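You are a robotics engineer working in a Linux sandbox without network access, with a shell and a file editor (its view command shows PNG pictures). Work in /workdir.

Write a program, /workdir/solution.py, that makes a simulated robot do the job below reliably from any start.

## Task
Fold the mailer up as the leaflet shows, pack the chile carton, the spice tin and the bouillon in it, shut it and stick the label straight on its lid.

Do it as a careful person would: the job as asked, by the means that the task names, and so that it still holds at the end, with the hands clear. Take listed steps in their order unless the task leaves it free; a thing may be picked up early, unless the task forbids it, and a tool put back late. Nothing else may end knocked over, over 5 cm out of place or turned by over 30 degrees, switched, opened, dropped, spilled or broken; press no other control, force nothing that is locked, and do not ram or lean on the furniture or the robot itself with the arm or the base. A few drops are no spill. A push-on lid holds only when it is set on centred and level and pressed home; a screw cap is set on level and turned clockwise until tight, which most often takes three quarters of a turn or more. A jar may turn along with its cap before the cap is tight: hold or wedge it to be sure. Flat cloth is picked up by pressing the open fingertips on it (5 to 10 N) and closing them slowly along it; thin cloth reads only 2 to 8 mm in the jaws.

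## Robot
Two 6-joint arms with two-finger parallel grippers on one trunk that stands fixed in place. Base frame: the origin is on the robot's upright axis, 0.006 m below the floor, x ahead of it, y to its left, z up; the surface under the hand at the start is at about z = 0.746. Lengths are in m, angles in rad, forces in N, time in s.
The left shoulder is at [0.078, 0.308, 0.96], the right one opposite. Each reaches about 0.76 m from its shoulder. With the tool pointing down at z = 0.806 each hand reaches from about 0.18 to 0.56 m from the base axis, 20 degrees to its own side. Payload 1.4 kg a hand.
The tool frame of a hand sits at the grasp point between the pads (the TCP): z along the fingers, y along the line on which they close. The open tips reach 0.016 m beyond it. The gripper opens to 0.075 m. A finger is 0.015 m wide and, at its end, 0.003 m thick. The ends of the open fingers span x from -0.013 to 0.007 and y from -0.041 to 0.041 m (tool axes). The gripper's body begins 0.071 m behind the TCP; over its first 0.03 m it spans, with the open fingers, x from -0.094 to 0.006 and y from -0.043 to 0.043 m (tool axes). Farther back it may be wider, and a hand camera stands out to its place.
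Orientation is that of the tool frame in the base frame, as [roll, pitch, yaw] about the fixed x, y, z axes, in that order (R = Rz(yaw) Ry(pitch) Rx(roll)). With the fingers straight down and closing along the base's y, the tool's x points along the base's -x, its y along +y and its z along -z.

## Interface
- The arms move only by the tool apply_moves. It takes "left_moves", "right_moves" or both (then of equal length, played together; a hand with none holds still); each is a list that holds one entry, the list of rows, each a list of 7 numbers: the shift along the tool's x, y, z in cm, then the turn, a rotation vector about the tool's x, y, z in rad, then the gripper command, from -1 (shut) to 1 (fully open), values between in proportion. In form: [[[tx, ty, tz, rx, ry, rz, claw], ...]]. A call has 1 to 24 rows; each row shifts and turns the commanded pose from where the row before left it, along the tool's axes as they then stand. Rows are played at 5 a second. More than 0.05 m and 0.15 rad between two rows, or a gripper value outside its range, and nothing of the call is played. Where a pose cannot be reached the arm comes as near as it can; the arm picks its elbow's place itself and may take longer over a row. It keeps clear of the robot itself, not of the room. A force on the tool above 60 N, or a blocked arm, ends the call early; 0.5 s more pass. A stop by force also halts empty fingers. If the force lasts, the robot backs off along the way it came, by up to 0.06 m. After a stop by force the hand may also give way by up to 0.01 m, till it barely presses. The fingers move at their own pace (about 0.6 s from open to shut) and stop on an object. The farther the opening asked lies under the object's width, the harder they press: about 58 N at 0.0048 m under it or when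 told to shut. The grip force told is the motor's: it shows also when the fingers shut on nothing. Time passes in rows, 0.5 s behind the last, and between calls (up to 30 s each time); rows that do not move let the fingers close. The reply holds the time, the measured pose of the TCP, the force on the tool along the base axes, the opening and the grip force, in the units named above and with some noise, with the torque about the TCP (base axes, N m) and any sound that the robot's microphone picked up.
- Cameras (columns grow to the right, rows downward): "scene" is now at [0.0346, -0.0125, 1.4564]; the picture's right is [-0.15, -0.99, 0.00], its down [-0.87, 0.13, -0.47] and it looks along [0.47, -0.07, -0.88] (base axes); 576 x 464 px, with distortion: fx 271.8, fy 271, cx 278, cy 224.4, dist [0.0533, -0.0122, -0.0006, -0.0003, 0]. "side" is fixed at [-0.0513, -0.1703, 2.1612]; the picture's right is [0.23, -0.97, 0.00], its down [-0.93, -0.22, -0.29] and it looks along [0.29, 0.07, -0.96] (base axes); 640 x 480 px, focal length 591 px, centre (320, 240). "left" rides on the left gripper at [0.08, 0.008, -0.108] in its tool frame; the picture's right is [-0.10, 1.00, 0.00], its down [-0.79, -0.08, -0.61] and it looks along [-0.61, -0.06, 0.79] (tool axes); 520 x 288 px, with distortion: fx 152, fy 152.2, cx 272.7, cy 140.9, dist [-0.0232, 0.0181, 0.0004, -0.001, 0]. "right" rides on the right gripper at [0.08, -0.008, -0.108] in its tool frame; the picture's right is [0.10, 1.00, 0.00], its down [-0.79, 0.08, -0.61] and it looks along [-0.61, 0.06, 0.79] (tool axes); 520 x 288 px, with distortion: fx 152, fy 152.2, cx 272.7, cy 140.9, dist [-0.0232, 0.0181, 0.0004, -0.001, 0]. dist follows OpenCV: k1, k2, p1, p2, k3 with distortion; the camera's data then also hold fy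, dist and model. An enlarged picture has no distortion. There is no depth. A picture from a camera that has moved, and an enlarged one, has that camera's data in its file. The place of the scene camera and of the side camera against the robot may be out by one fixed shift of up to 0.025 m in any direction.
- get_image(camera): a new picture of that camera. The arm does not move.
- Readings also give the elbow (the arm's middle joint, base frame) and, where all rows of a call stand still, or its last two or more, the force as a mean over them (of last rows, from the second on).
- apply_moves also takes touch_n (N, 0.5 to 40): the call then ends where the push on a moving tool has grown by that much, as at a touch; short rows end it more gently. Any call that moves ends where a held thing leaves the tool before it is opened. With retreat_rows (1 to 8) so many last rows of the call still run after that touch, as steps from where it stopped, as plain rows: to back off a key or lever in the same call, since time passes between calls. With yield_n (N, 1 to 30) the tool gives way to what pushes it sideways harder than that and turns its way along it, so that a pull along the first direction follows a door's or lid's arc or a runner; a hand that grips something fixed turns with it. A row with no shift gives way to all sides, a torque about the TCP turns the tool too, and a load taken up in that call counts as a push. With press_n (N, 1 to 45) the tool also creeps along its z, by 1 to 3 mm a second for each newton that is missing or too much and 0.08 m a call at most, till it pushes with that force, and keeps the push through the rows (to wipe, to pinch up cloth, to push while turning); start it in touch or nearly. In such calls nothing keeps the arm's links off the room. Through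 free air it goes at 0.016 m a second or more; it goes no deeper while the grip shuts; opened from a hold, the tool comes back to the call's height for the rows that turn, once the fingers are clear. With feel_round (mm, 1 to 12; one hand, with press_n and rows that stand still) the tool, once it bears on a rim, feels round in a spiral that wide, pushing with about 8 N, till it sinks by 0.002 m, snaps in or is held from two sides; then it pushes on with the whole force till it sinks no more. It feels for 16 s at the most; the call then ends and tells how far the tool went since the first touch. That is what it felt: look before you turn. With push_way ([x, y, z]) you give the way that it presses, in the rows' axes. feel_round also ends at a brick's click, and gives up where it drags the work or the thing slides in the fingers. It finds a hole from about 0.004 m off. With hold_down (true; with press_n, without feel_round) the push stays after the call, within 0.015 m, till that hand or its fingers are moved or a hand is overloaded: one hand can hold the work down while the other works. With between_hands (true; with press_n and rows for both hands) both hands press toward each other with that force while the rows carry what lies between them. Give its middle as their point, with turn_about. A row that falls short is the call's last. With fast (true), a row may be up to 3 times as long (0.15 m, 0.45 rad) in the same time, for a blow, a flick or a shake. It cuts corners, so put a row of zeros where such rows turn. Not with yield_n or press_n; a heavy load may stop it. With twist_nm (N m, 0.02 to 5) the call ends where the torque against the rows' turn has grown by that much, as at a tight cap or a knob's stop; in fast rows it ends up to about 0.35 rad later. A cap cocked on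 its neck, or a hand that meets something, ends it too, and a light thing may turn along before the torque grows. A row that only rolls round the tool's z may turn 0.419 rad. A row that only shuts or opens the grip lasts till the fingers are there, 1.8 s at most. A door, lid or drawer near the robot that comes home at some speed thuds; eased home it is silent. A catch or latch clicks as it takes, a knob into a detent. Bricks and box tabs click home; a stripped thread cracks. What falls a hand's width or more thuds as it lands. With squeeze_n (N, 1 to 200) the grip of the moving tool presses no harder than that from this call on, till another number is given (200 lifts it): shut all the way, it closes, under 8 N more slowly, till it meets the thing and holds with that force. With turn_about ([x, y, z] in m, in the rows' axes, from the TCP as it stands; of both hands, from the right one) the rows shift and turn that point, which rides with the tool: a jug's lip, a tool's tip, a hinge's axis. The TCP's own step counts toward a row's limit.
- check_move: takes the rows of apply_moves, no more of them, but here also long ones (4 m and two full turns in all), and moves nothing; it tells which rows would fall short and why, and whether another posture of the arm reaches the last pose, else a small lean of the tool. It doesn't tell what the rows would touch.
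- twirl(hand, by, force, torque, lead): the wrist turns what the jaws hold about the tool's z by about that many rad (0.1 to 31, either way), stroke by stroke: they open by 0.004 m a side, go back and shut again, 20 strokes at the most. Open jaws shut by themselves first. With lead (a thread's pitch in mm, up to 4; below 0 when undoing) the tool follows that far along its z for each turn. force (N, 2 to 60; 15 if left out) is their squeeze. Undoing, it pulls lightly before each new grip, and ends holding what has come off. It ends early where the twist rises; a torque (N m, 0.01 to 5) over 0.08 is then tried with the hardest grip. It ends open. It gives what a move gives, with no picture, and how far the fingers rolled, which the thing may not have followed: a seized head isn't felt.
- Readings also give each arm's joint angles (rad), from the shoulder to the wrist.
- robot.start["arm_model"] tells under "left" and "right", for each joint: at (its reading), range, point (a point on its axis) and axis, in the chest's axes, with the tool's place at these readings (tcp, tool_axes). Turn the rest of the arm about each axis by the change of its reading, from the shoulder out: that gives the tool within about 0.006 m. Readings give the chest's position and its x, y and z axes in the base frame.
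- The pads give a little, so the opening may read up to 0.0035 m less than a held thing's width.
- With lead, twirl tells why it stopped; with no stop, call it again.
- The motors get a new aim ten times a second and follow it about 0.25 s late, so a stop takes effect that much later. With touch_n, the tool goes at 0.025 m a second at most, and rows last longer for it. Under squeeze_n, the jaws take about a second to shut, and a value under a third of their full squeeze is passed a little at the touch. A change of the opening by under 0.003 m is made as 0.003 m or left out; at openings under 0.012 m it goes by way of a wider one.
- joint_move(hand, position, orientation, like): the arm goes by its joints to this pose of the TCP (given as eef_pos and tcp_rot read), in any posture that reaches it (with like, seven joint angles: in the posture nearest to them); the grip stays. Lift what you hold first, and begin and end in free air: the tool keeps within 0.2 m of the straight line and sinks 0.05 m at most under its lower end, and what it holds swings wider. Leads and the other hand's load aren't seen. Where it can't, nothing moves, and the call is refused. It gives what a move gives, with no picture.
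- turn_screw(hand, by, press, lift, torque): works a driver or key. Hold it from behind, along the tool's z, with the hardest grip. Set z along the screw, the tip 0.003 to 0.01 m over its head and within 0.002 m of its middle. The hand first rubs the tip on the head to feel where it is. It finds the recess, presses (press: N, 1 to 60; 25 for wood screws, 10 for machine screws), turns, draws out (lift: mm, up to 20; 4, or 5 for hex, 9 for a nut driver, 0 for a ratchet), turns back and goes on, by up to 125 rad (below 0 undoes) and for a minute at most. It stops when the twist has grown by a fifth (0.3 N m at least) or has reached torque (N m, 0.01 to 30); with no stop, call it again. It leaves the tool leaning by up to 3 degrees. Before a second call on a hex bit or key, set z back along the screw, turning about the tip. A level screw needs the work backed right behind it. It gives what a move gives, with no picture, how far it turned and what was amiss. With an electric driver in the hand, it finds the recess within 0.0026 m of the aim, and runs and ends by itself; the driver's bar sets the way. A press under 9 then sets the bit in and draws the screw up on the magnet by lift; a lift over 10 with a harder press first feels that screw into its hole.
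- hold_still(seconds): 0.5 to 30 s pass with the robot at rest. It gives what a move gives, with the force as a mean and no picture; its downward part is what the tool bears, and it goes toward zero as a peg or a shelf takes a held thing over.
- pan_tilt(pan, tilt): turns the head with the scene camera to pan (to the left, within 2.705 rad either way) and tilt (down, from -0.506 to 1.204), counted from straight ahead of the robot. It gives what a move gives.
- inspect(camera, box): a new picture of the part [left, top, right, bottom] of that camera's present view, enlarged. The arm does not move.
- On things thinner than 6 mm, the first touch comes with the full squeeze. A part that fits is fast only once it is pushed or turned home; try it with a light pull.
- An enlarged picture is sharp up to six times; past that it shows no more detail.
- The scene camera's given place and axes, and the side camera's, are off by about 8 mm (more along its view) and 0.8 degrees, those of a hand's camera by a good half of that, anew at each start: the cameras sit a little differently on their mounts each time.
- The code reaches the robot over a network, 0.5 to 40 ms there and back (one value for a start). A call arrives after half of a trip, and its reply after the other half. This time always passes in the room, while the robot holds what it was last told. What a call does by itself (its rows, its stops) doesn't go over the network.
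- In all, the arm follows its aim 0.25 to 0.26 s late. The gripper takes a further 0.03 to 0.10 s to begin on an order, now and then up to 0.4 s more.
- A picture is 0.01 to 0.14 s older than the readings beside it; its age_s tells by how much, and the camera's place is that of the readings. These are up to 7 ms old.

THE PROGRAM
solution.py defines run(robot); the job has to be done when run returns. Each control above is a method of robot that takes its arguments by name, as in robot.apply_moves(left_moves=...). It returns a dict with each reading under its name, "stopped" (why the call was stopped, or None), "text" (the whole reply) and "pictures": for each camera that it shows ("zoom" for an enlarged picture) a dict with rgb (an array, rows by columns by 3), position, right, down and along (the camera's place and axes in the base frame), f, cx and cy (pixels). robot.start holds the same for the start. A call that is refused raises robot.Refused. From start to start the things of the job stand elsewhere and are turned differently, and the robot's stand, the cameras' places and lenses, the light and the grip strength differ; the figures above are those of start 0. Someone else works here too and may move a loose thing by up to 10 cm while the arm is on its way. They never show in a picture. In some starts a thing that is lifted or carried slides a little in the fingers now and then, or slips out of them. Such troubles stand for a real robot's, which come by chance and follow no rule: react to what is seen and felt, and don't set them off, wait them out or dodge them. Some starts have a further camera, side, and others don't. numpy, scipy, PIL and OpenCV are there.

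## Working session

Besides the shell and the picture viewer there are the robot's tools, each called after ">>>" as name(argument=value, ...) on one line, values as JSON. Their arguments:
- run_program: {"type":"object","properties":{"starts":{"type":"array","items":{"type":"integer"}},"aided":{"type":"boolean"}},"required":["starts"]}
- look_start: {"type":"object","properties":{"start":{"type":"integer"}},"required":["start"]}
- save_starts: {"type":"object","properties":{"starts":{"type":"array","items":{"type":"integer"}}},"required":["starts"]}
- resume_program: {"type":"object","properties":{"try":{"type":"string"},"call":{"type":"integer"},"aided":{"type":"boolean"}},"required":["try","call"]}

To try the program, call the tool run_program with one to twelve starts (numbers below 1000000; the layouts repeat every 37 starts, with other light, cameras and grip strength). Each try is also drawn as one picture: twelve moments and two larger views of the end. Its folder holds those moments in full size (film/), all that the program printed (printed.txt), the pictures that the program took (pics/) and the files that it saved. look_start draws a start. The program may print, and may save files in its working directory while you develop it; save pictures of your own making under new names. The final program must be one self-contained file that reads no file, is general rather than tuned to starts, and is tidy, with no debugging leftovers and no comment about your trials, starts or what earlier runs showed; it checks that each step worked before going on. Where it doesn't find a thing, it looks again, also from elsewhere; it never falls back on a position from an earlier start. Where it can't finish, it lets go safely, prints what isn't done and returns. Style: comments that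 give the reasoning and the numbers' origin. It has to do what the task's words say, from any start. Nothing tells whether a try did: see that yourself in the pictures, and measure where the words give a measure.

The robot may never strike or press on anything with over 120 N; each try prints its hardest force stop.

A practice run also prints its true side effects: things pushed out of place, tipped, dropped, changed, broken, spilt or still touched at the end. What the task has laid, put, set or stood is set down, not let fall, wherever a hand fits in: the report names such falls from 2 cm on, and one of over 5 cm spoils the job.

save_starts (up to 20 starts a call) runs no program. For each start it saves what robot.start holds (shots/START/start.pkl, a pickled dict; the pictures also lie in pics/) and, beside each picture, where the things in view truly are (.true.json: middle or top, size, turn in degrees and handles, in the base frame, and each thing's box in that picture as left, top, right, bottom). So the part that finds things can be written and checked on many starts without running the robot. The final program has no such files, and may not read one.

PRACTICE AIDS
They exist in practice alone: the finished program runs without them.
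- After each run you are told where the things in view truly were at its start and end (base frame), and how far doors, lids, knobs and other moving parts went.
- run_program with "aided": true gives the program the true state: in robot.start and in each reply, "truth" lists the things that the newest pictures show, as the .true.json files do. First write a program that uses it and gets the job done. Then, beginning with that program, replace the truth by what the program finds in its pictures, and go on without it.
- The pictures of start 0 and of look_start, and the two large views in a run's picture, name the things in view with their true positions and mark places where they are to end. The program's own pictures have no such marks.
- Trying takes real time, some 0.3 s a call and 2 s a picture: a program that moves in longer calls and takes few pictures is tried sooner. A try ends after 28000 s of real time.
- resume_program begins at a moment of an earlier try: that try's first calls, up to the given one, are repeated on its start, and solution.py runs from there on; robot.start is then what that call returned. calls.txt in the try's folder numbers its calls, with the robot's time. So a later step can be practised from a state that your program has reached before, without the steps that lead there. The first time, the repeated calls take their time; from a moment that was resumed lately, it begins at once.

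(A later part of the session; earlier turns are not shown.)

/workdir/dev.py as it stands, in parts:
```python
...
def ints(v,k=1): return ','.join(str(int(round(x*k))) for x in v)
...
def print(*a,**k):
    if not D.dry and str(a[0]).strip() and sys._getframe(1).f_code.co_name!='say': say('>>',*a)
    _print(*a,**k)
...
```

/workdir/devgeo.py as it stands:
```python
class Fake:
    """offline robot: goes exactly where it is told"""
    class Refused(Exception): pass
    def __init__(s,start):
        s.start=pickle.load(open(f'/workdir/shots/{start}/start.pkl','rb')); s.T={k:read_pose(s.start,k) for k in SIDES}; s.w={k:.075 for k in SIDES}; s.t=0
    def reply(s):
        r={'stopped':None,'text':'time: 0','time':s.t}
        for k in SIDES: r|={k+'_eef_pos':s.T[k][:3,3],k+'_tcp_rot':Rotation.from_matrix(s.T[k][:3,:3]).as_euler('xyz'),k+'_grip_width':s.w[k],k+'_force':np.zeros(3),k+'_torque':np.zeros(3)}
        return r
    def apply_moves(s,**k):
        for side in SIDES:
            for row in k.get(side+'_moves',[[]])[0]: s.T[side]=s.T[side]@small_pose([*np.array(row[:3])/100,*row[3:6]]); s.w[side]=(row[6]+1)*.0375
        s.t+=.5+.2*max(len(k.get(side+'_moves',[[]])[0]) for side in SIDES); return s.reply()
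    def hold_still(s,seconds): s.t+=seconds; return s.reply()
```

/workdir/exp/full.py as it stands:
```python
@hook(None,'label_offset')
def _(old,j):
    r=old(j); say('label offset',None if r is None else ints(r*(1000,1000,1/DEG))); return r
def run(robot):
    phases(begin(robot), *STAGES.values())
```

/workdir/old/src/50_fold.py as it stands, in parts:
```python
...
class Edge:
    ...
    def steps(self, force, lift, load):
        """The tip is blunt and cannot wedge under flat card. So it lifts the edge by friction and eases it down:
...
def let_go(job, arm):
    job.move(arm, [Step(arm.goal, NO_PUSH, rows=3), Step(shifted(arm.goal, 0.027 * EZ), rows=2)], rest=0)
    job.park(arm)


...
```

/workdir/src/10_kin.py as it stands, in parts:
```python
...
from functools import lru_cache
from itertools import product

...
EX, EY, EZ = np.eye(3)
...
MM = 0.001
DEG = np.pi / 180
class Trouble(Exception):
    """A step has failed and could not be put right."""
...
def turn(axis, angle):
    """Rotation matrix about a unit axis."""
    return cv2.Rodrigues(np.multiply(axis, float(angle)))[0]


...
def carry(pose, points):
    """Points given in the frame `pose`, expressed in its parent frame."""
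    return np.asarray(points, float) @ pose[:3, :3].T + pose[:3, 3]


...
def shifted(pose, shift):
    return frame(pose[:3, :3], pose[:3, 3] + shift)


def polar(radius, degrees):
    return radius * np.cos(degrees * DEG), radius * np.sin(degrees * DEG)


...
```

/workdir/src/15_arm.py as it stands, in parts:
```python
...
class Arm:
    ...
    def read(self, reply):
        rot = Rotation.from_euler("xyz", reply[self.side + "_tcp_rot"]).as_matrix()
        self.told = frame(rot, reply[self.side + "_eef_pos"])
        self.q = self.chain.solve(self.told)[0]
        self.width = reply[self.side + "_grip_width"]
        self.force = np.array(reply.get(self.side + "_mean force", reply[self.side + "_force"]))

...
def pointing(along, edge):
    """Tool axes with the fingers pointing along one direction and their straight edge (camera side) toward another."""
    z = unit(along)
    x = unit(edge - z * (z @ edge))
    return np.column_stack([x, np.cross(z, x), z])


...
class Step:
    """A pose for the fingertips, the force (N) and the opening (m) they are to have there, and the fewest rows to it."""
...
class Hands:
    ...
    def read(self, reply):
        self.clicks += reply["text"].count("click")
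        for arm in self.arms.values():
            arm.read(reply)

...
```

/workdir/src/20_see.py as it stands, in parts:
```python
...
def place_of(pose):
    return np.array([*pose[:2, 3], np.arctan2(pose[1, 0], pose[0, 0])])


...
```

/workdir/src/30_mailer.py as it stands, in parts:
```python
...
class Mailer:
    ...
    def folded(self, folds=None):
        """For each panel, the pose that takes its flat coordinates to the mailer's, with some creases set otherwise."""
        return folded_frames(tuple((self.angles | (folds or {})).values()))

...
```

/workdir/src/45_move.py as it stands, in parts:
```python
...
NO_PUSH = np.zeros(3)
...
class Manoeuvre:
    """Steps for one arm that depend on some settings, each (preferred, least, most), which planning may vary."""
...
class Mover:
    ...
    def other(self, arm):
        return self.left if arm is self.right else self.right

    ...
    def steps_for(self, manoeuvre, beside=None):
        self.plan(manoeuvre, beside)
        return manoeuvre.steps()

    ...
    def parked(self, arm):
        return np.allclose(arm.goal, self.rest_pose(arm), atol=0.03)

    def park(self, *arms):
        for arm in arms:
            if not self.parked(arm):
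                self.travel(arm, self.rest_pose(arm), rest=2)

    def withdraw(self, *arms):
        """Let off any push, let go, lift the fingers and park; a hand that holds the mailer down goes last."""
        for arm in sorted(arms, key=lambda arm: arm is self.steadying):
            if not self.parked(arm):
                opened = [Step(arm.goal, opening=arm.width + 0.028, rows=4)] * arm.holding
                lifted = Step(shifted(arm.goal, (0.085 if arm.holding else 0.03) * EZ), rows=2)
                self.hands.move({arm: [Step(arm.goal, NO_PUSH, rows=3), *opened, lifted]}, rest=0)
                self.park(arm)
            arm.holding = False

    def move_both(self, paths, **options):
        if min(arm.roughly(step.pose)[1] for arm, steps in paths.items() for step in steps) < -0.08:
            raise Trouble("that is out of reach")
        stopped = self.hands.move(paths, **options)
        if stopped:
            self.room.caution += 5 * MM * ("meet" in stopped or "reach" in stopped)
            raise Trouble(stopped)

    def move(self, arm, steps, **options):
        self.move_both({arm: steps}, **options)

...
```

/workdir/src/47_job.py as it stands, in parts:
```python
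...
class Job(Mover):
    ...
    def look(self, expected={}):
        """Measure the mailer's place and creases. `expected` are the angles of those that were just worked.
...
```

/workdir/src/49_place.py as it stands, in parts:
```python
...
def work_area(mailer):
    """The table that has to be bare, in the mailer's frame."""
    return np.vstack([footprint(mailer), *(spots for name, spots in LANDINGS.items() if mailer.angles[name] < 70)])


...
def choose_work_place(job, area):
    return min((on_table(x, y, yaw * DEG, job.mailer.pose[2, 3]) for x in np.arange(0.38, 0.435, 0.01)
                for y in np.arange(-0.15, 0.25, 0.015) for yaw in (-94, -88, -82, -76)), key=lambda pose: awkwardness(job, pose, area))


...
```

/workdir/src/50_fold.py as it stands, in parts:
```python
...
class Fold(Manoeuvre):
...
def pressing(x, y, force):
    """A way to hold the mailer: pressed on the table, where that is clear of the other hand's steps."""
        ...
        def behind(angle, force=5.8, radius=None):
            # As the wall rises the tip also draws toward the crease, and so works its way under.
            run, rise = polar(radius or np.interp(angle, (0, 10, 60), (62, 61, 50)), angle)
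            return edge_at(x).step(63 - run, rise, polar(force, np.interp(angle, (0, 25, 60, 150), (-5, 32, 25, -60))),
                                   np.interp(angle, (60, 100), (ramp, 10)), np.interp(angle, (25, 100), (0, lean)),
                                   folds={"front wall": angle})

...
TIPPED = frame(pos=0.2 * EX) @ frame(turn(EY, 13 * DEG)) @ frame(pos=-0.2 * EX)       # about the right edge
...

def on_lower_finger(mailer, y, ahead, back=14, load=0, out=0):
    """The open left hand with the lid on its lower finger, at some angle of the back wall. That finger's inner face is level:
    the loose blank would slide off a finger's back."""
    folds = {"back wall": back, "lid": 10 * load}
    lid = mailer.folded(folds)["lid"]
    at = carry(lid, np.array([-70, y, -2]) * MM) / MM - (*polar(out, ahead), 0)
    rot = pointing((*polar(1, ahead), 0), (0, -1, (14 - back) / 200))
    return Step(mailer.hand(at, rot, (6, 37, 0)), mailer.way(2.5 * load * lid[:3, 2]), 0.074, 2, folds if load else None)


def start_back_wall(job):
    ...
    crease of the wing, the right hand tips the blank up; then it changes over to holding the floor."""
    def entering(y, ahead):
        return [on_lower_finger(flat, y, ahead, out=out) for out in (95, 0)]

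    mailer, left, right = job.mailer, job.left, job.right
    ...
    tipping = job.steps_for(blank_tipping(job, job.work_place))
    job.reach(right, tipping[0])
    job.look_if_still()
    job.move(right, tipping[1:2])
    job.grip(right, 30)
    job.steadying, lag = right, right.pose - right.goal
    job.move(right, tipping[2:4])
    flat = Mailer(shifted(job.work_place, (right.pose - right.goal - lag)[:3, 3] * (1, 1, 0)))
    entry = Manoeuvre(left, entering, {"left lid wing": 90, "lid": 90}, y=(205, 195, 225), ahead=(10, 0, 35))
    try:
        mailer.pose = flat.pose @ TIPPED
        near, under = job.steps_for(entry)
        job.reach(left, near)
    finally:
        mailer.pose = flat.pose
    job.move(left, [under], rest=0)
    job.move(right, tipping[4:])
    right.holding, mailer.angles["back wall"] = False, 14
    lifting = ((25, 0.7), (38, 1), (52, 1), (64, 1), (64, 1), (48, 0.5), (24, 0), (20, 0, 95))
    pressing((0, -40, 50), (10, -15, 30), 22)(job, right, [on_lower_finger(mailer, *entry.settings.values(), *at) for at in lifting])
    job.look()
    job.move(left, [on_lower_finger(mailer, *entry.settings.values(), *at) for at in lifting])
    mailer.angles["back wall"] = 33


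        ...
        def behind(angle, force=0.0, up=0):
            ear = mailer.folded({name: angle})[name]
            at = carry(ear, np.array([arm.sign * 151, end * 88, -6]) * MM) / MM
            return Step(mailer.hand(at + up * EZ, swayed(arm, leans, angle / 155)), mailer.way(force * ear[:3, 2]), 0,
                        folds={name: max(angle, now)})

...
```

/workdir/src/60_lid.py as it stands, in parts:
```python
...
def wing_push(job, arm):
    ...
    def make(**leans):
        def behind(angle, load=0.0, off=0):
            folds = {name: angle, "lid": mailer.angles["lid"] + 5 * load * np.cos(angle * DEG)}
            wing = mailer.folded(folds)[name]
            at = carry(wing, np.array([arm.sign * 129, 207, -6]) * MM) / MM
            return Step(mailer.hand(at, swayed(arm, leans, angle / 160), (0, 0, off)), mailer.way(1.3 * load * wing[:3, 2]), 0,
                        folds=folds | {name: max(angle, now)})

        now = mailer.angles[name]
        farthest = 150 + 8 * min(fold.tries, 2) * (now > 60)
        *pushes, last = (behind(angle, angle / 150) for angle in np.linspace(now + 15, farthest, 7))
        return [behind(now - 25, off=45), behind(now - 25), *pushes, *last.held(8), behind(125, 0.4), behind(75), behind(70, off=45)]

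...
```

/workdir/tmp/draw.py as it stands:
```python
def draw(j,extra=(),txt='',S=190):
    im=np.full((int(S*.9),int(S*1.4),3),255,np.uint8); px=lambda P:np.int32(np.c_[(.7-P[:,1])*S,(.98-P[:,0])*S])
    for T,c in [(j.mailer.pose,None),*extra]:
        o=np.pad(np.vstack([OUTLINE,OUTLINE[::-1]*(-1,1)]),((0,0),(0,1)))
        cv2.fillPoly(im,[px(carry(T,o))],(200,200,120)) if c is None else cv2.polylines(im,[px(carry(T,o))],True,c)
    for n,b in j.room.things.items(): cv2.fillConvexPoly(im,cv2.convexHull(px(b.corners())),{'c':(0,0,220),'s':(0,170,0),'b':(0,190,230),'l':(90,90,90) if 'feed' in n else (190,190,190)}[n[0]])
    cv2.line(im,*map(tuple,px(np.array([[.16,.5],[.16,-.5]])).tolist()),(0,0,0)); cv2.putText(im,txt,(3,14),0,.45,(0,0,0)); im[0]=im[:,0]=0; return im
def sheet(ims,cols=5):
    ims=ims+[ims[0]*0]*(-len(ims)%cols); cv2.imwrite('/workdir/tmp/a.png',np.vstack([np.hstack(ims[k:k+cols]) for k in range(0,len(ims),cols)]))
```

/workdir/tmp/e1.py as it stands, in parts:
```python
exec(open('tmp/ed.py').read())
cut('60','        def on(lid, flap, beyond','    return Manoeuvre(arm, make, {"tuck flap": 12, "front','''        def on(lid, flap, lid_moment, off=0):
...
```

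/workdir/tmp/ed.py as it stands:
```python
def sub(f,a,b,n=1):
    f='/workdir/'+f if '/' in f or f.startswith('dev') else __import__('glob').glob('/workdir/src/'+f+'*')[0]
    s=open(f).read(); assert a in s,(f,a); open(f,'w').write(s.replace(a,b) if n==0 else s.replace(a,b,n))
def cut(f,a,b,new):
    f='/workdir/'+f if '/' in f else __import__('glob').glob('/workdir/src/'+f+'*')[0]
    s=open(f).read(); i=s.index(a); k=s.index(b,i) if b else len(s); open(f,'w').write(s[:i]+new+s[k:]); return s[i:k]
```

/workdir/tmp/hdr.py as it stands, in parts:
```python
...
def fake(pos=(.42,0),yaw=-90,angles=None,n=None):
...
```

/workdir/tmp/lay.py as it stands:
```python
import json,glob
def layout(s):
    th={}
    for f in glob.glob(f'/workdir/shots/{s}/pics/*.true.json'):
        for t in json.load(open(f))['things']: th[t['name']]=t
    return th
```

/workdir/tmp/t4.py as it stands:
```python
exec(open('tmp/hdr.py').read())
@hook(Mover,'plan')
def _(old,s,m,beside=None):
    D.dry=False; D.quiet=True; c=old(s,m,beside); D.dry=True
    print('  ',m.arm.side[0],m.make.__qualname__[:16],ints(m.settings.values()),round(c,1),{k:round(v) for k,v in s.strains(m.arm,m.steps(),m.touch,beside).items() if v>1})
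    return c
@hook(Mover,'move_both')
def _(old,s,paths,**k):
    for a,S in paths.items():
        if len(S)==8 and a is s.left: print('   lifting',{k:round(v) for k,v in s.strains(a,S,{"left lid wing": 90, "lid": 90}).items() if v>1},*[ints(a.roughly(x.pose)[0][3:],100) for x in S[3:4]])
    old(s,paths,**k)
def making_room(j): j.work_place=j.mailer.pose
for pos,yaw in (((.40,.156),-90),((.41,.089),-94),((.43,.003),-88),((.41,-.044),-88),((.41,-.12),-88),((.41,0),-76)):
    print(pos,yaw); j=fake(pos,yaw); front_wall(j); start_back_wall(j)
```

```bash
cd /workdir && python3 - <<'E'
exec(open('tmp/ed.py').read())
sub('60','''            folds = {name: angle, "lid": mailer.angles["lid"] + 5 * load * np.cos(angle * DEG)}
            wing = mailer.folded(folds)[name]
            at = carry(wing, np.array([arm.sign * 129, 207, -6]) * MM) / MM
''','''            # The lid gives way to the push, and the finger has to follow or it would slide past the crease.
            folds = {name: angle, "lid": mailer.angles["lid"] + load * np.interp(angle, (35, 95, 150), (11, 0, -6))}
            wing = mailer.folded(folds)[name]
            at = carry(wing, np.array([arm.sign * np.interp(angle, (40, 100), (134, 129)), 204, -6]) * MM) / MM
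''')
sub('60','behind(angle, angle / 150) for','behind(angle, min((angle - now) / 35, 1)) for')
E
cat src/48_slide.py src/49_place.py; cat dry tmp/dry.py
```

```text
# ------------------------------------------- bringing the blank within reach

class Edge:
    """A place on a free edge of the flat blank. `inward` is square to the edge, `camera` runs along it.
    The hand is open by `fork` mm and leans outward by `ramp` degrees, so that only its outer finger touches."""

    def __init__(self, mailer, at, inward, camera, fork=34, ramp=12):
        self.mailer, self.at, self.inward, self.camera = mailer, np.append(at, 0), unit(inward), unit(camera)
        self.fork, self.ramp = fork, ramp
        self.pad = -np.sign(np.cross(-EZ, self.camera) @ self.inward) * fork / 2      # the outer finger's tool y

    def step(self, inset, rise, push=(0, 0), ramp=None, lean=0, rows=3, folds=None):
        """The outer finger's tip so far in from the edge and so high, pushing inward and upward."""
        axes = (turn(np.cross(-EZ, self.inward), (ramp or self.ramp) * DEG) @ turn(np.cross(EZ, self.camera), lean * DEG)
                @ pointing(-EZ, self.camera))
        pose = self.mailer.hand(self.at + inset * self.inward + rise * EZ, axes, (0, self.pad, 0))
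        return Step(pose, self.mailer.way(push[0] * self.inward + push[1] * EZ), self.fork * MM, rows, folds)


# Places on the outline (mm) that face each other: across the blank, and along it.
ACROSS = [(234.7, -12), (234.7, 12), (162.5, -86), (162.5, 86), (146, 205)]
OPPOSITES = [((-a[0], a[1]), b) for a in ACROSS for b in ACROSS if abs(a[1] - b[1]) < 100] + [
    ((side * a, low), (side * b, high)) for side in (-1, 1)
    for a, low, b, high in ((50, -129.4, 50, 316.9), (130, -125.3, 130, 125.3), (85, -129.4, 130, 125.3), (205, -61.9, 205, 61.9))]
BLANK_MIDDLE = frame(pos=(0, 0.065, 0))


def slide_path(start, end, bulge):
    """Poses for the blank, 25 mm or 6 degrees apart: it turns about its middle, which goes along a bow."""
    a, b = place_of(start @ BLANK_MIDDLE), place_of(end @ BLANK_MIDDLE)
    change = np.append((b - a)[:2], wrap(b[2] - a[2]))
    count = int(max((np.linalg.norm(change[:2]) + np.linalg.norm(bulge)) / 0.025, abs(change[2]) / 0.1)) + 2
    return [on_table(*(a + t * change + 4 * t * (1 - t) * np.append(bulge, 0)), start[2, 3]) @ inverse(BLANK_MIDDLE)
            for t in np.linspace(0, 1, count)]


def slide_grip(job, path, ignored=()):
    """The way to take the blank that can follow a path farthest: for each arm, an Edge at each pose that it gets to; or None."""
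    def follow(arm, at, opposite, camera, fork, ramp):
        inward, edges = np.append(np.subtract(opposite, at), 0), []
        for pose in path:
            edge = Edge(Mailer(pose), at, inward, camera * np.cross(EZ, inward), fork, ramp)
            step = edge.step(-5, 0)
            if arm.roughly(step.pose)[1] < 0.09 or sum((job.strains(arm, [step]) | dict.fromkeys(["arm", *ignored], 0)).values()) > 4:
                break
            edges.append(edge)
        return edges

        apart = [job.strains(job.left, [a.step(12, 0)], beside=[b.step(12, 0)])["arm"] < 4 for a, b in zip(left, right)]
        count = (apart + [False]).index(False)
        return {job.left: left[:count], job.right: right[:count]}

    best, most = None, 1.2
    for places in OPPOSITES + [pair[::-1] for pair in OPPOSITES]:
        worth = 1 - 1.5 * np.abs(unit(np.subtract(*places))).min()     # a slanting pair may slip
        lefts, rights = ([follow(arm, *ends, camera, *hand) for hand in ((34, 12), (72, 6), (22, 24)) for camera in (1, -1)]
                         for arm, ends in ((job.left, places), (job.right, places[::-1])))
        for left, right in product(lefts, rights):
            if worth * min(len(left), len(right)) > most and worth * len((grip := together(left, right))[job.left]) > most:
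                best, most = grip, worth * len(grip[job.left])
    return best


def slide_blank(job, grip):
    """Fingertips on its face only slip. So each hand lays one against an edge, lifts that a little and so draws it along."""
    if grip is None:
        raise Trouble("no two opposite edges are within reach")
    light, firsts = (4, 0.5), {arm: edges[0] for arm, edges in grip.items()}
    for arm, edge in firsts.items():
        job.reach(arm, edge.step(-8, 30))
    job.look_if_still()
    job.move_both({arm: [edge.step(-5, 7)] for arm, edge in firsts.items()})
    job.hands.settle(*grip)
    job.move_both({arm: [edge.step(-4.5, -2, (0, -2))] for arm, edge in firsts.items()})
    felt = {arm: np.clip((arm.pose - arm.goal)[2, 3] / MM - 2, -3, 2) for arm in grip}
    job.move_both({arm: [edge.step(0, felt[arm] - 2, (5.5, -2)), edge.step(0, felt[arm] - 1, (5.5, -1)), edge.step(0, felt[arm], light, rows=2),
                          edge.step(0, 7, light, rows=5)] for arm, edge in firsts.items()})
    if any((arm.pose - arm.goal)[:3, 3] @ unit(arm.push) > 0.013 for arm in grip):
        raise Trouble("a finger has slipped off the edge")
    job.move_both({arm: [edge.step(0, 7, light, rows=1) for edge in edges[1:]] for arm, edges in grip.items()}, pace=0.01)
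    job.move_both({arm: [last.step(0, 2, (2, 0)), last.step(-5, 3), last.step(-12, 40)] for arm, (*_, last) in grip.items()}, rest=0)
    job.mailer.pose = grip[job.left][-1].mailer.pose


# ----------------------------------------------------- making room for the work

PANEL_MARKS = {name: np.vstack([PANEL_DOTS[name][::2], *(np.linspace(a, b, int(np.linalg.norm(b - a) / 0.02) + 1, endpoint=False)
                                                         for a, b in zip(panel[3], np.roll(panel[3], 1, axis=0)))])
               for name, panel in PANELS.items()}
# Where fingers come down beside the blank to raise a wall.
LANDINGS = {"front wall": grid_mm((20, 50, 80), (-150,)), "back wall": grid_mm((-180, -215, -250), (175, 205, 235)),
            "left outer wall": grid_mm((-265,), (-20, 10, 40)), "right outer wall": grid_mm((265,), (-20, 10, 40))}


def footprint(mailer):
    return np.vstack([carry(mailer.folded()[name], marks) for name, marks in PANEL_MARKS.items()]) * (1, 1, 0)


def work_area(mailer):
    """The table that has to be bare, in the mailer's frame."""
    return np.vstack([footprint(mailer), *(spots for name, spots in LANDINGS.items() if mailer.angles[name] < 70)])


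def gap_to(thing, points):
    """From a thing to the nearest of some points on the table."""
    return min(thing.distance(points + up * EZ).min() for up in (5 * MM, 0.07))


def awkwardness(job, pose, area):
    """Both arms can do all their folds with the lid pointing away from the robot and the floor about 0.41 m ahead.
    The feeder and the leaflet must stay where they are; a pack in the way only costs time."""
    x, y, yaw = place_of(pose)
    total = ((x - 0.412) / 0.022) ** 2 + (y / 0.075) ** 2 + (wrap(yaw / DEG + 88, 360) / 6) ** 2
    for name, thing in job.room.things.items():
        gap = gap_to(thing, carry(pose, area))
        total += 0.8 * (gap < 0.025) if name in PACKS else np.interp(gap, (-0.05, 0.012, 0.03, 0.09), (500, 10, 2, 0))
    return total


def choose_work_place(job, area):
    return min((on_table(x, y, yaw * DEG, job.mailer.pose[2, 3]) for x in np.arange(0.38, 0.435, 0.01)
                for y in np.arange(-0.15, 0.25, 0.015) for yaw in (-94, -88, -82, -76)), key=lambda pose: awkwardness(job, pose, area))


def clear_paths(job):
    """Ways to the work place, the clearest first."""
    def cost(path):
        points = np.vstack([carry(pose, marks) for pose in path[1:]])
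        return len(path) + sum(shortfall(thing.distance(points), 20) * (0.05 if name in PACKS else 3) for name, thing in job.room.things.items())

    marks = footprint(job.mailer) + 5 * MM * EZ
    return sorted((slide_path(job.mailer.pose, job.work_place, bulge) for bulge in grid_mm(*[(-100, -50, 0, 50, 100)] * 2)[:, :2]), key=cost)


def can_follow(job, path):
    while len(path) > 1 and (grip := slide_grip(job, path, ignored=PACKS)):
        path = path[len(grip[job.left]) - 1:]
    return len(path) == 1


def on_front_wall(mailer, arm, x, lean, radius=40, angle=None):
    """The pose of a hand that has the front wall between its fingers."""
    wall = mailer.pose @ mailer.folded(angle and {"front wall": angle})["front wall"]
    rot = turn(EZ, arm.sign * lean * DEG) @ pointing(EY, arm.sign * EX)
    return wall @ frame(rot, np.array([arm.sign * x, -66.5 - radius, 0]) * MM)


def drag(job, path):
    """Once the front wall is up, it is the mailer's handle."""
    def dragging(arm):
        def make(x, lean):
            def at(pose, radius=38):
                return on_front_wall(Mailer(pose, job.mailer.angles), arm, x, lean, radius)

            return [Step(at(path[0], 85), opening=0.03), Step(at(path[0])), *(Step(at(pose), opening=0) for pose in path[::-2][::-1]),
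                    Step(at(path[-1]), opening=0.03, rows=5), Step(at(path[-1], 85))]

        return Manoeuvre(arm, make, {"front wall": 50}, x=(15, 0, 60), lean=(15, 0, 38))

    manoeuvre = job.easiest(dragging(arm) for arm in (job.left, job.right))[1]
    arm, (above, on, *steps) = manoeuvre.arm, manoeuvre.steps()
    job.reach(arm, above)
    job.look_if_still()
    job.move(arm, [on], rest=0)
    job.grip(arm, 35)
    job.move(arm, steps, pace=0.012)
    arm.holding, job.mailer.pose = False, path[-1]


def making_room(job):
    """See where the things are now, bring the mailer to a good place, and move the packs out of the way."""
    def bring():
        flat, paths = job.mailer.angles["front wall"] < 60, clear_paths(job)
        path = next((path for path in paths[:15] if flat and can_follow(job, path)), paths[0])
        clear(np.vstack([carry(pose, footprint(job.mailer)) for pose in path[1:]] + [carry(job.work_place, area)]))
        if flat:
            slide_blank(job, slide_grip(job, path))
        else:
            drag(job, path)

    def clear(points):
        def is_clear(name):
            job.update(name)
            return gap_to(job.room.things[name], points) > 0.008

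        for name in PACKS:
            if name in job.room.things and gap_to(job.room.things[name], points) < 0.008:
                insist(job, f"move the {name} out of the way", lambda: is_clear(name), lambda: set_aside(job, name, points), tries=5)

    for name in sorted(job.room.things.keys() - {"leaflet"}):
        job.update(name)
    area = work_area(job.mailer)
    job.work_place = choose_work_place(job, area)
    insist(job, "bring the mailer within reach", lambda: awkwardness(job, job.mailer.pose, area) < awkwardness(job, job.work_place, area) + 1.7,
           bring, tries=8)
    clear(carry(job.mailer.pose, area))


#!/bin/bash
# ./dry "list of layouts" "[phases]" : offline dry run on two cores
python3 tmp/dry.py "list($1)[0::2]" "$2" > tmp/d0.txt 2>&1 & python3 tmp/dry.py "list($1)[1::2]" "$2" > tmp/d1.txt 2>&1; wait; cat tmp/d0.txt tmp/d1.txt | sort -n -s -k1,1 | cut -c1-${W:-250}
exec(open('/workdir/tmp/hdr.py').read()); exec(open('tmp/draw.py').read())
OUT=[]
def say(*a,**k):
    t=' '.join(' '.join(map(str,a)).split())
    if not t.startswith('plan'): OUT.append(t.replace('travel strain','T'))
print_=print
def print(*a): OUT.append(' '.join(map(str,a)))
def rep(s,m,beside):
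    W=s.strains(m.arm,m.steps(),m.touch,beside)
    if sum(W.values())>13: say(m.make.__qualname__.split('.')[0],m.arm.side[0],*[f'{SHORT.get(k,k)}:{v:.0f}' for k,v in W.items() if v>3])
@hook(Mover,'steps_for')
def _(old,s,m,beside=None): st=old(s,m,beside); rep(s,m,beside); return st
@hook(Mover,'easiest')
def _(old,s,ms):
    c,m=old(s,ms)
    if 'pack_pick' not in m.make.__qualname__: rep(s,m,None)
    if 'label_tr' in m.make.__qualname__: say('L',m.arm.side[0],ints(m.settings.values()))
    return c,m
@hook(Mover,'grip')
def _(old,s,arm,force):
    old(s,arm,force); near=[k for k in PACKS if k in s.room.things and s.room.things[k].distance(arm.goal[:3,3])<.005]
    if near: arm.width=PACKS[near[0]][1]
@hook(None,'set_aside')
def _(old,j,n,k): old(j,n,k); say('aside',n[0],ints(j.room.things[n].pose[:2,3],100))
@hook(Mover,'perform')
def _(old,s,m):
    old(s,m)
    if 'shove' in m.make.__qualname__: st=m.steps(); b=s.room.things[next(iter(m.touch))]; b.pose=shifted(b.pose,(st[2].pose-st[1].pose)[:3,3]*.7); say('SHOVE')
@hook(None,'slide_blank')
def _(old,j,g): old(j,g); say('slide',ints(g[j.left][0].at[:2]),'>',ints(place_of(j.mailer.pose)*(100,100,1/DEG)))
@hook(None,"insist")
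def _(old,j,what,done,act,creases=(),tries=3):
    for _ in range(tries):
        if done(): return
        act(); j.withdraw(j.left,j.right)
    if not done(): raise Trouble(what)
@hook(None,'bring_label')
def _(old,j): old(j); j.labelled=np.zeros(3)
def label_offset(j): return getattr(j,'labelled',None)
def boxed(j):
    j.mailer.angles|=BOX; j.work_place=j.mailer.pose=choose_work_place(j,work_area(j.mailer)); say('at',ints(place_of(j.mailer.pose)*(100,100,1/DEG)))
def packed(j):
    boxed(j); [j.room.things.pop(k) for k in PACKS]
def shut(j):
    packed(j); j.mailer.angles|={'lid':91,'tuck flap':90,'left lid wing':90,'right lid wing':90}
ims=[]
for n in eval(sys.argv[1]):
    t=time.time(); j=fake(None,n=n); OUT.clear(); D.seen.clear(); T=j.mailer.pose
    try:
        for f in eval(sys.argv[2]): f(j)
    except Trouble as e: OUT.append('FAIL '+str(e)+' @'+'/'.join(f.name for f in traceback.extract_tb(e.__traceback__) if f.name[0] not in '_<')[-70:])
    print_(n,'; '.join(dict.fromkeys(OUT)),f'{time.time()-t:.0f}s',flush=True); ims.append(draw(j,[(T,(255,0,0))],str(n),150))
if len(sys.argv)>3: sheet(ims,6)
```

```bash
cd /workdir && cat > tmp/t6.py <<'E'
exec(open('tmp/hdr.py').read()); exec(open('tmp/draw.py').read())
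def say(*a,**k): pass
o=[];ims=[]
for n in range(37):
    j=fake(None,n=n); T=choose_work_place(j,work_area(j.mailer)); o.append(f"{n}:{ints(place_of(T)*(100,100,1/DEG))}")
    if T[1,3]>.05 or n in (10,12,34,21): ims.append(draw(j,[(T,(255,0,0))],str(n),220))
print(*o); sheet(ims,5)
E
python3 tmp/t6.py; cat tmp/draw.py | tail -4
```

```text
0:41,6,-88 1:40,3,-88 2:41,10,-88 3:41,0,-88 4:41,-5,-88 5:41,4,-88 6:41,7,-88 7:41,-2,-88 8:41,16,-88 9:41,6,-88 10:41,1,-88 11:40,0,-88 12:38,18,-88 13:41,0,-88 14:41,4,-88 15:41,6,-88 16:40,7,-88 17:42,7,-88 18:41,10,-88 19:41,9,-88 20:41,9,-88 21:41,0,-88 22:41,12,-82 23:41,0,-88 24:42,1,-88 25:41,18,-88 26:41,3,-88 27:40,6,-88 28:42,10,-88 29:41,12,-88 30:41,1,-88 31:41,4,-88 32:41,0,-88 33:42,24,-76 34:41,9,-88 35:41,-6,-88 36:41,9,-88
    for n,b in j.room.things.items(): cv2.fillConvexPoly(im,cv2.convexHull(px(b.corners())),{'c':(0,0,220),'s':(0,170,0),'b':(0,190,230),'l':(90,90,90) if 'feed' in n else (190,190,190)}[n[0]])
    cv2.line(im,*map(tuple,px(np.array([[.16,.5],[.16,-.5]])).tolist()),(0,0,0)); cv2.putText(im,txt,(3,14),0,.45,(0,0,0)); im[0]=im[:,0]=0; return im
def sheet(ims,cols=5):
    ims=ims+[ims[0]*0]*(-len(ims)%cols); cv2.imwrite('/workdir/tmp/a.png',np.vstack([np.hstack(ims[k:k+cols]) for k in range(0,len(ims),cols)]))
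```

View /workdir/tmp/a.png

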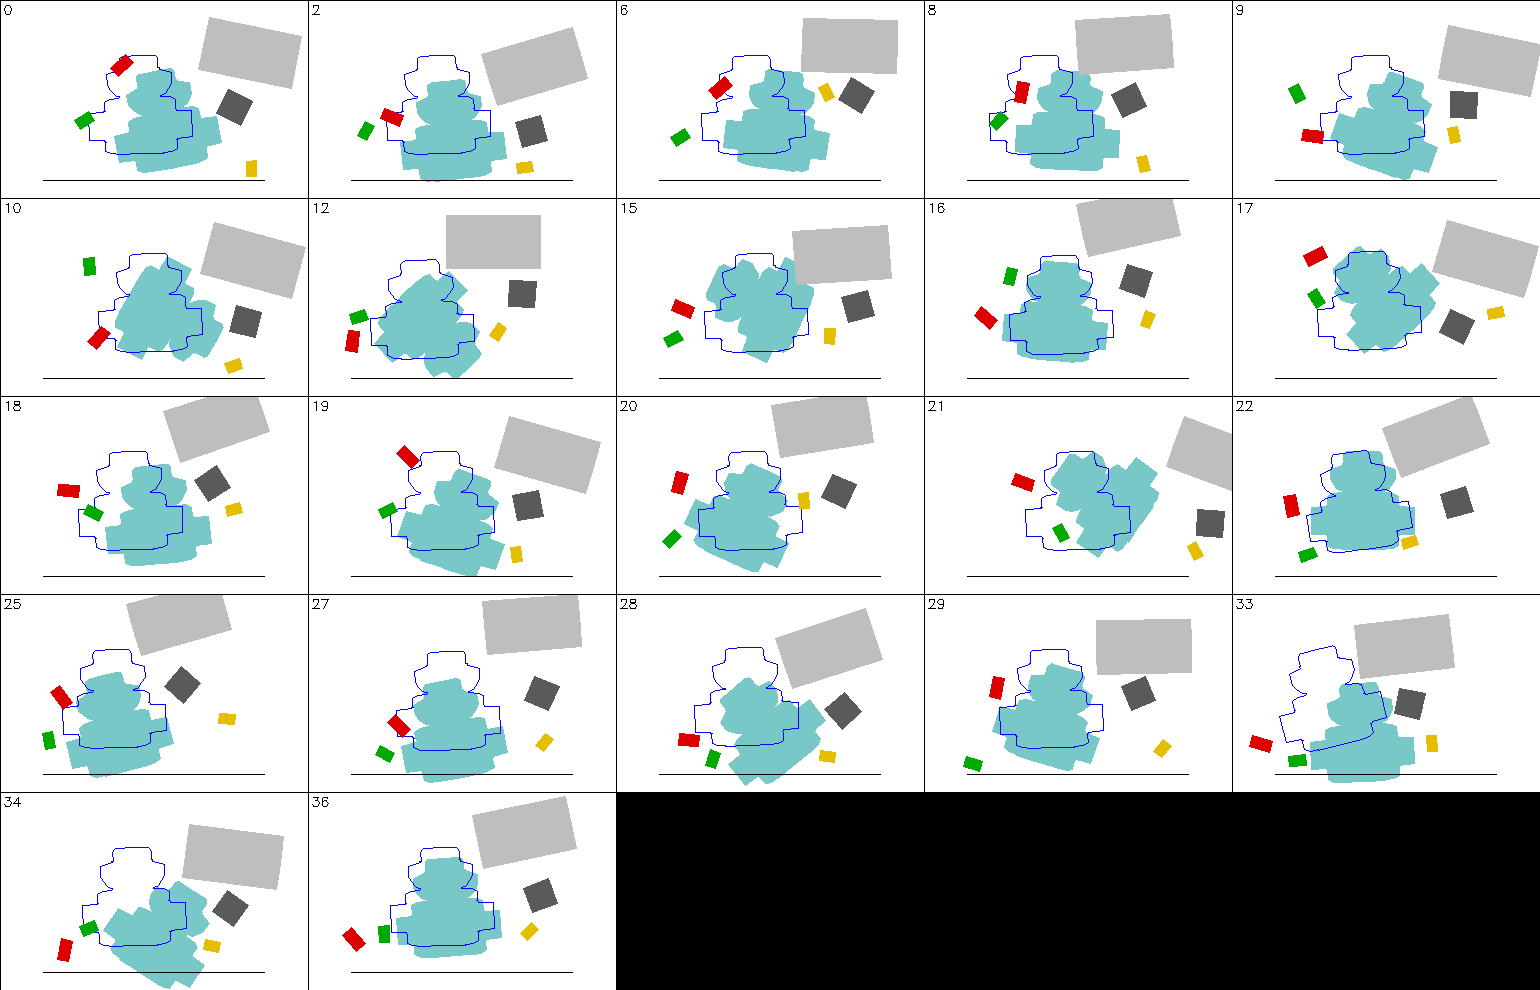

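```bash
cd /workdir && python3 - <<'E'
exec(open('tmp/ed.py').read())
sub('50','back=14, load=0, out=0):\n    """The open left','back=14, load=0, out=0, slope=0):\n    """The open left')
sub('50','rot = pointing((*polar(1, ahead), 0), (0, -1, (14 - back) / 200))','rot = turn(EY, slope * DEG) @ pointing((*polar(1, ahead), 0), (0, -1, (14 - back) / 200))')
sub('50','''    def entering(y, ahead):
        return [on_lower_finger(flat, y, ahead, out=out) for out in (95, 0)]
''','''    def entering(y, ahead, slope):
        return [on_lower_finger(flat, y, ahead, out=out, slope=slope) for out in (100, 0)]

    def lifting(y, ahead):
        return [on_lower_finger(mailer, y, ahead, *at) for at in ((14,), (25, 0.7), (38, 1), (52, 1), (64, 1), (64, 1), (48, 0.5), (24,), (20, 0, 100))]
''')
sub('50','''    entry = Manoeuvre(left, entering, {"left lid wing": 90, "lid": 90}, y=(205, 195, 225), ahead=(10, 0, 35))
    try:
        mailer.pose = flat.pose @ TIPPED
        near, under = job.steps_for(entry)
''','''    touch, mailer.pose = {"left lid wing": 90, "lid": 90}, flat.pose
    lift = Manoeuvre(left, lifting, touch, y=(205, 195, 225), ahead=(10, 0, 40))
    level, *later = job.steps_for(lift)
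    try:
        mailer.pose = flat.pose @ TIPPED
        near, under = job.steps_for(Manoeuvre(left, partial(entering, **lift.settings), touch, slope=(8, 0, 22)))
''')
cut('50','    job.move(right, tipping[4:])','    mailer.angles["back wall"] = 33','''    job.move_both({right: tipping[4:], left: [level] * 3})
    right.holding, mailer.angles["back wall"] = False, 14
    pressing((0, -40, 50), (10, -15, 30), 22)(job, right, later)
    job.look()
    job.move(left, lift.steps())
''')
E
grep -n "^import\|^from" src/*.py; sed -i 's/^from itertools/from functools import partial\nfrom itertools/' src/10_kin.py
sed -i "s/m.make.__qualname__/getattr(m.make,'func',m.make).__qualname__/g" dev.py tmp/t4.py tmp/dry.py; sed -i 's/len(S)==8/len(S)==9/; s/((.40,.156),-90)/((.42,.24),-76),((.38,.18),-88),((.40,.156),-90)/' tmp/t4.py; grep -n -A3 "lift.steps" src/50_fold.py; python3 tmp/t4.py 2>&1 | grep -v "{}$" | cut -c1-150
```

```text
src/10_kin.py:1:from contextlib import contextmanager, suppress
src/10_kin.py:2:from functools import lru_cache
src/10_kin.py:3:from itertools import product
src/10_kin.py:5:import cv2
src/10_kin.py:6:import numpy as np
src/10_kin.py:7:from scipy.optimize import least_squares
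src/10_kin.py:8:from scipy.spatial.transform import Rotation
210:    job.move(left, lift.steps())
211-    mailer.angles["back wall"] = 33
212-
213-
(0.42, 0.24) -76
   r pressing.<locals 0,12,42,19,22 44.4 {'arm': 25, 'front wall': 9, 'right front ear': 10}
   l front_wall_lift. 40,22,25 3.1 {'arm': 3}
   l start_back_wall. 20 10.9 {'left inner wall': 4, 'left back ear': 4, 'left outer wall': 3}
   lifting {} -124,34,135
(0.38, 0.18) -88
   l start_back_wall. 20 11.7 {'left inner wall': 4, 'left back ear': 4, 'left outer wall': 3}
   lifting {} -131,33,134
(0.4, 0.156) -90
   l start_back_wall. 20 10.9 {'left inner wall': 4, 'left back ear': 4, 'left outer wall': 3}
   lifting {} -122,34,135
(0.41, 0.089) -94
   l start_back_wall. 18 9.2 {'left inner wall': 5, 'left back ear': 3}
   lifting {} -111,33,136
(0.43, 0.003) -88
   lifting {} -101,38,138
(0.41, -0.044) -88
   lifting {} -102,41,138
(0.41, -0.12) -88
   lifting {} -100,63,138
(0.41, 0) -76
   lifting {} -121,45,138
```

```bash
cd /workdir && python3 - <<'E'
exec(open('tmp/ed.py').read())
cut('45','    def withdraw(self','    def move_both','''    def let_go(self, arm):
        opened = [Step(arm.goal, opening=arm.width + 0.028, rows=4)] * arm.holding
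        lifted = Step(shifted(arm.goal, (0.085 if arm.holding else 0.03) * EZ), rows=2)
        self.hands.move({arm: [Step(arm.goal, NO_PUSH, rows=3), *opened, lifted]}, rest=0)
        arm.holding = False

    def withdraw(self, *arms):
        """Let go and park; a hand that holds the mailer down goes last. An arm that is stopped tries again after the other."""
        for arm in 3 * sorted(arms, key=lambda arm: arm is self.steadying):
            if not self.parked(arm):
                self.let_go(arm)
                with suppress(Trouble):
                    self.park(arm)
        if not all(map(self.parked, arms)):
            raise Trouble("the arms cannot get clear")

''')
E
grep -n "holding" src/*.py | cut -c1-140; ./mk exp/full.py
```

```text
src/15_arm.py:29:        self.holding = False
src/45_move.py:128:        opened = [Step(arm.goal, opening=arm.width + 0.028, rows=4)] * arm.holding
src/45_move.py:129:        lifted = Step(shifted(arm.goal, (0.085 if arm.holding else 0.03) * EZ), rows=2)
src/45_move.py:131:        arm.holding = False
src/45_move.py:178:        arm.claw, arm.holding = -1.0, True
src/49_packs.py:159:    arm.holding, job.room.things[name] = False, Block(steps[3].pose @ inverse(grip), size)
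src/49_place.py:83:    arm.holding, job.mailer.pose = False, path[-1]
src/50_fold.py:44:            raise Trouble("something is in the holding hand's way")
src/50_fold.py:179:    crease of the wing, the right hand tips the blank up; then it changes over to holding the floor."""
src/50_fold.py:207:    right.holding, mailer.angles["back wall"] = False, 14
src/50_fold.py:365:    arm.holding = True
src/50_fold.py:380:    arm.holding = False
src/60_lid.py:46:        arm.holding = False
src/60_lid.py:115:    holding = job.steps_for(lid_hold(job, other, arm.sign * guide.settings["x"], steps[4:]), [Step(step.pose) for step in 
src/60_lid.py:120:    job.reach(other, holding[0])
src/60_lid.py:122:    job.move(other, holding[1:2])
src/60_lid.py:123:    job.push_along({arm: steps[5:-1], other: holding[2:]}, arm)
```

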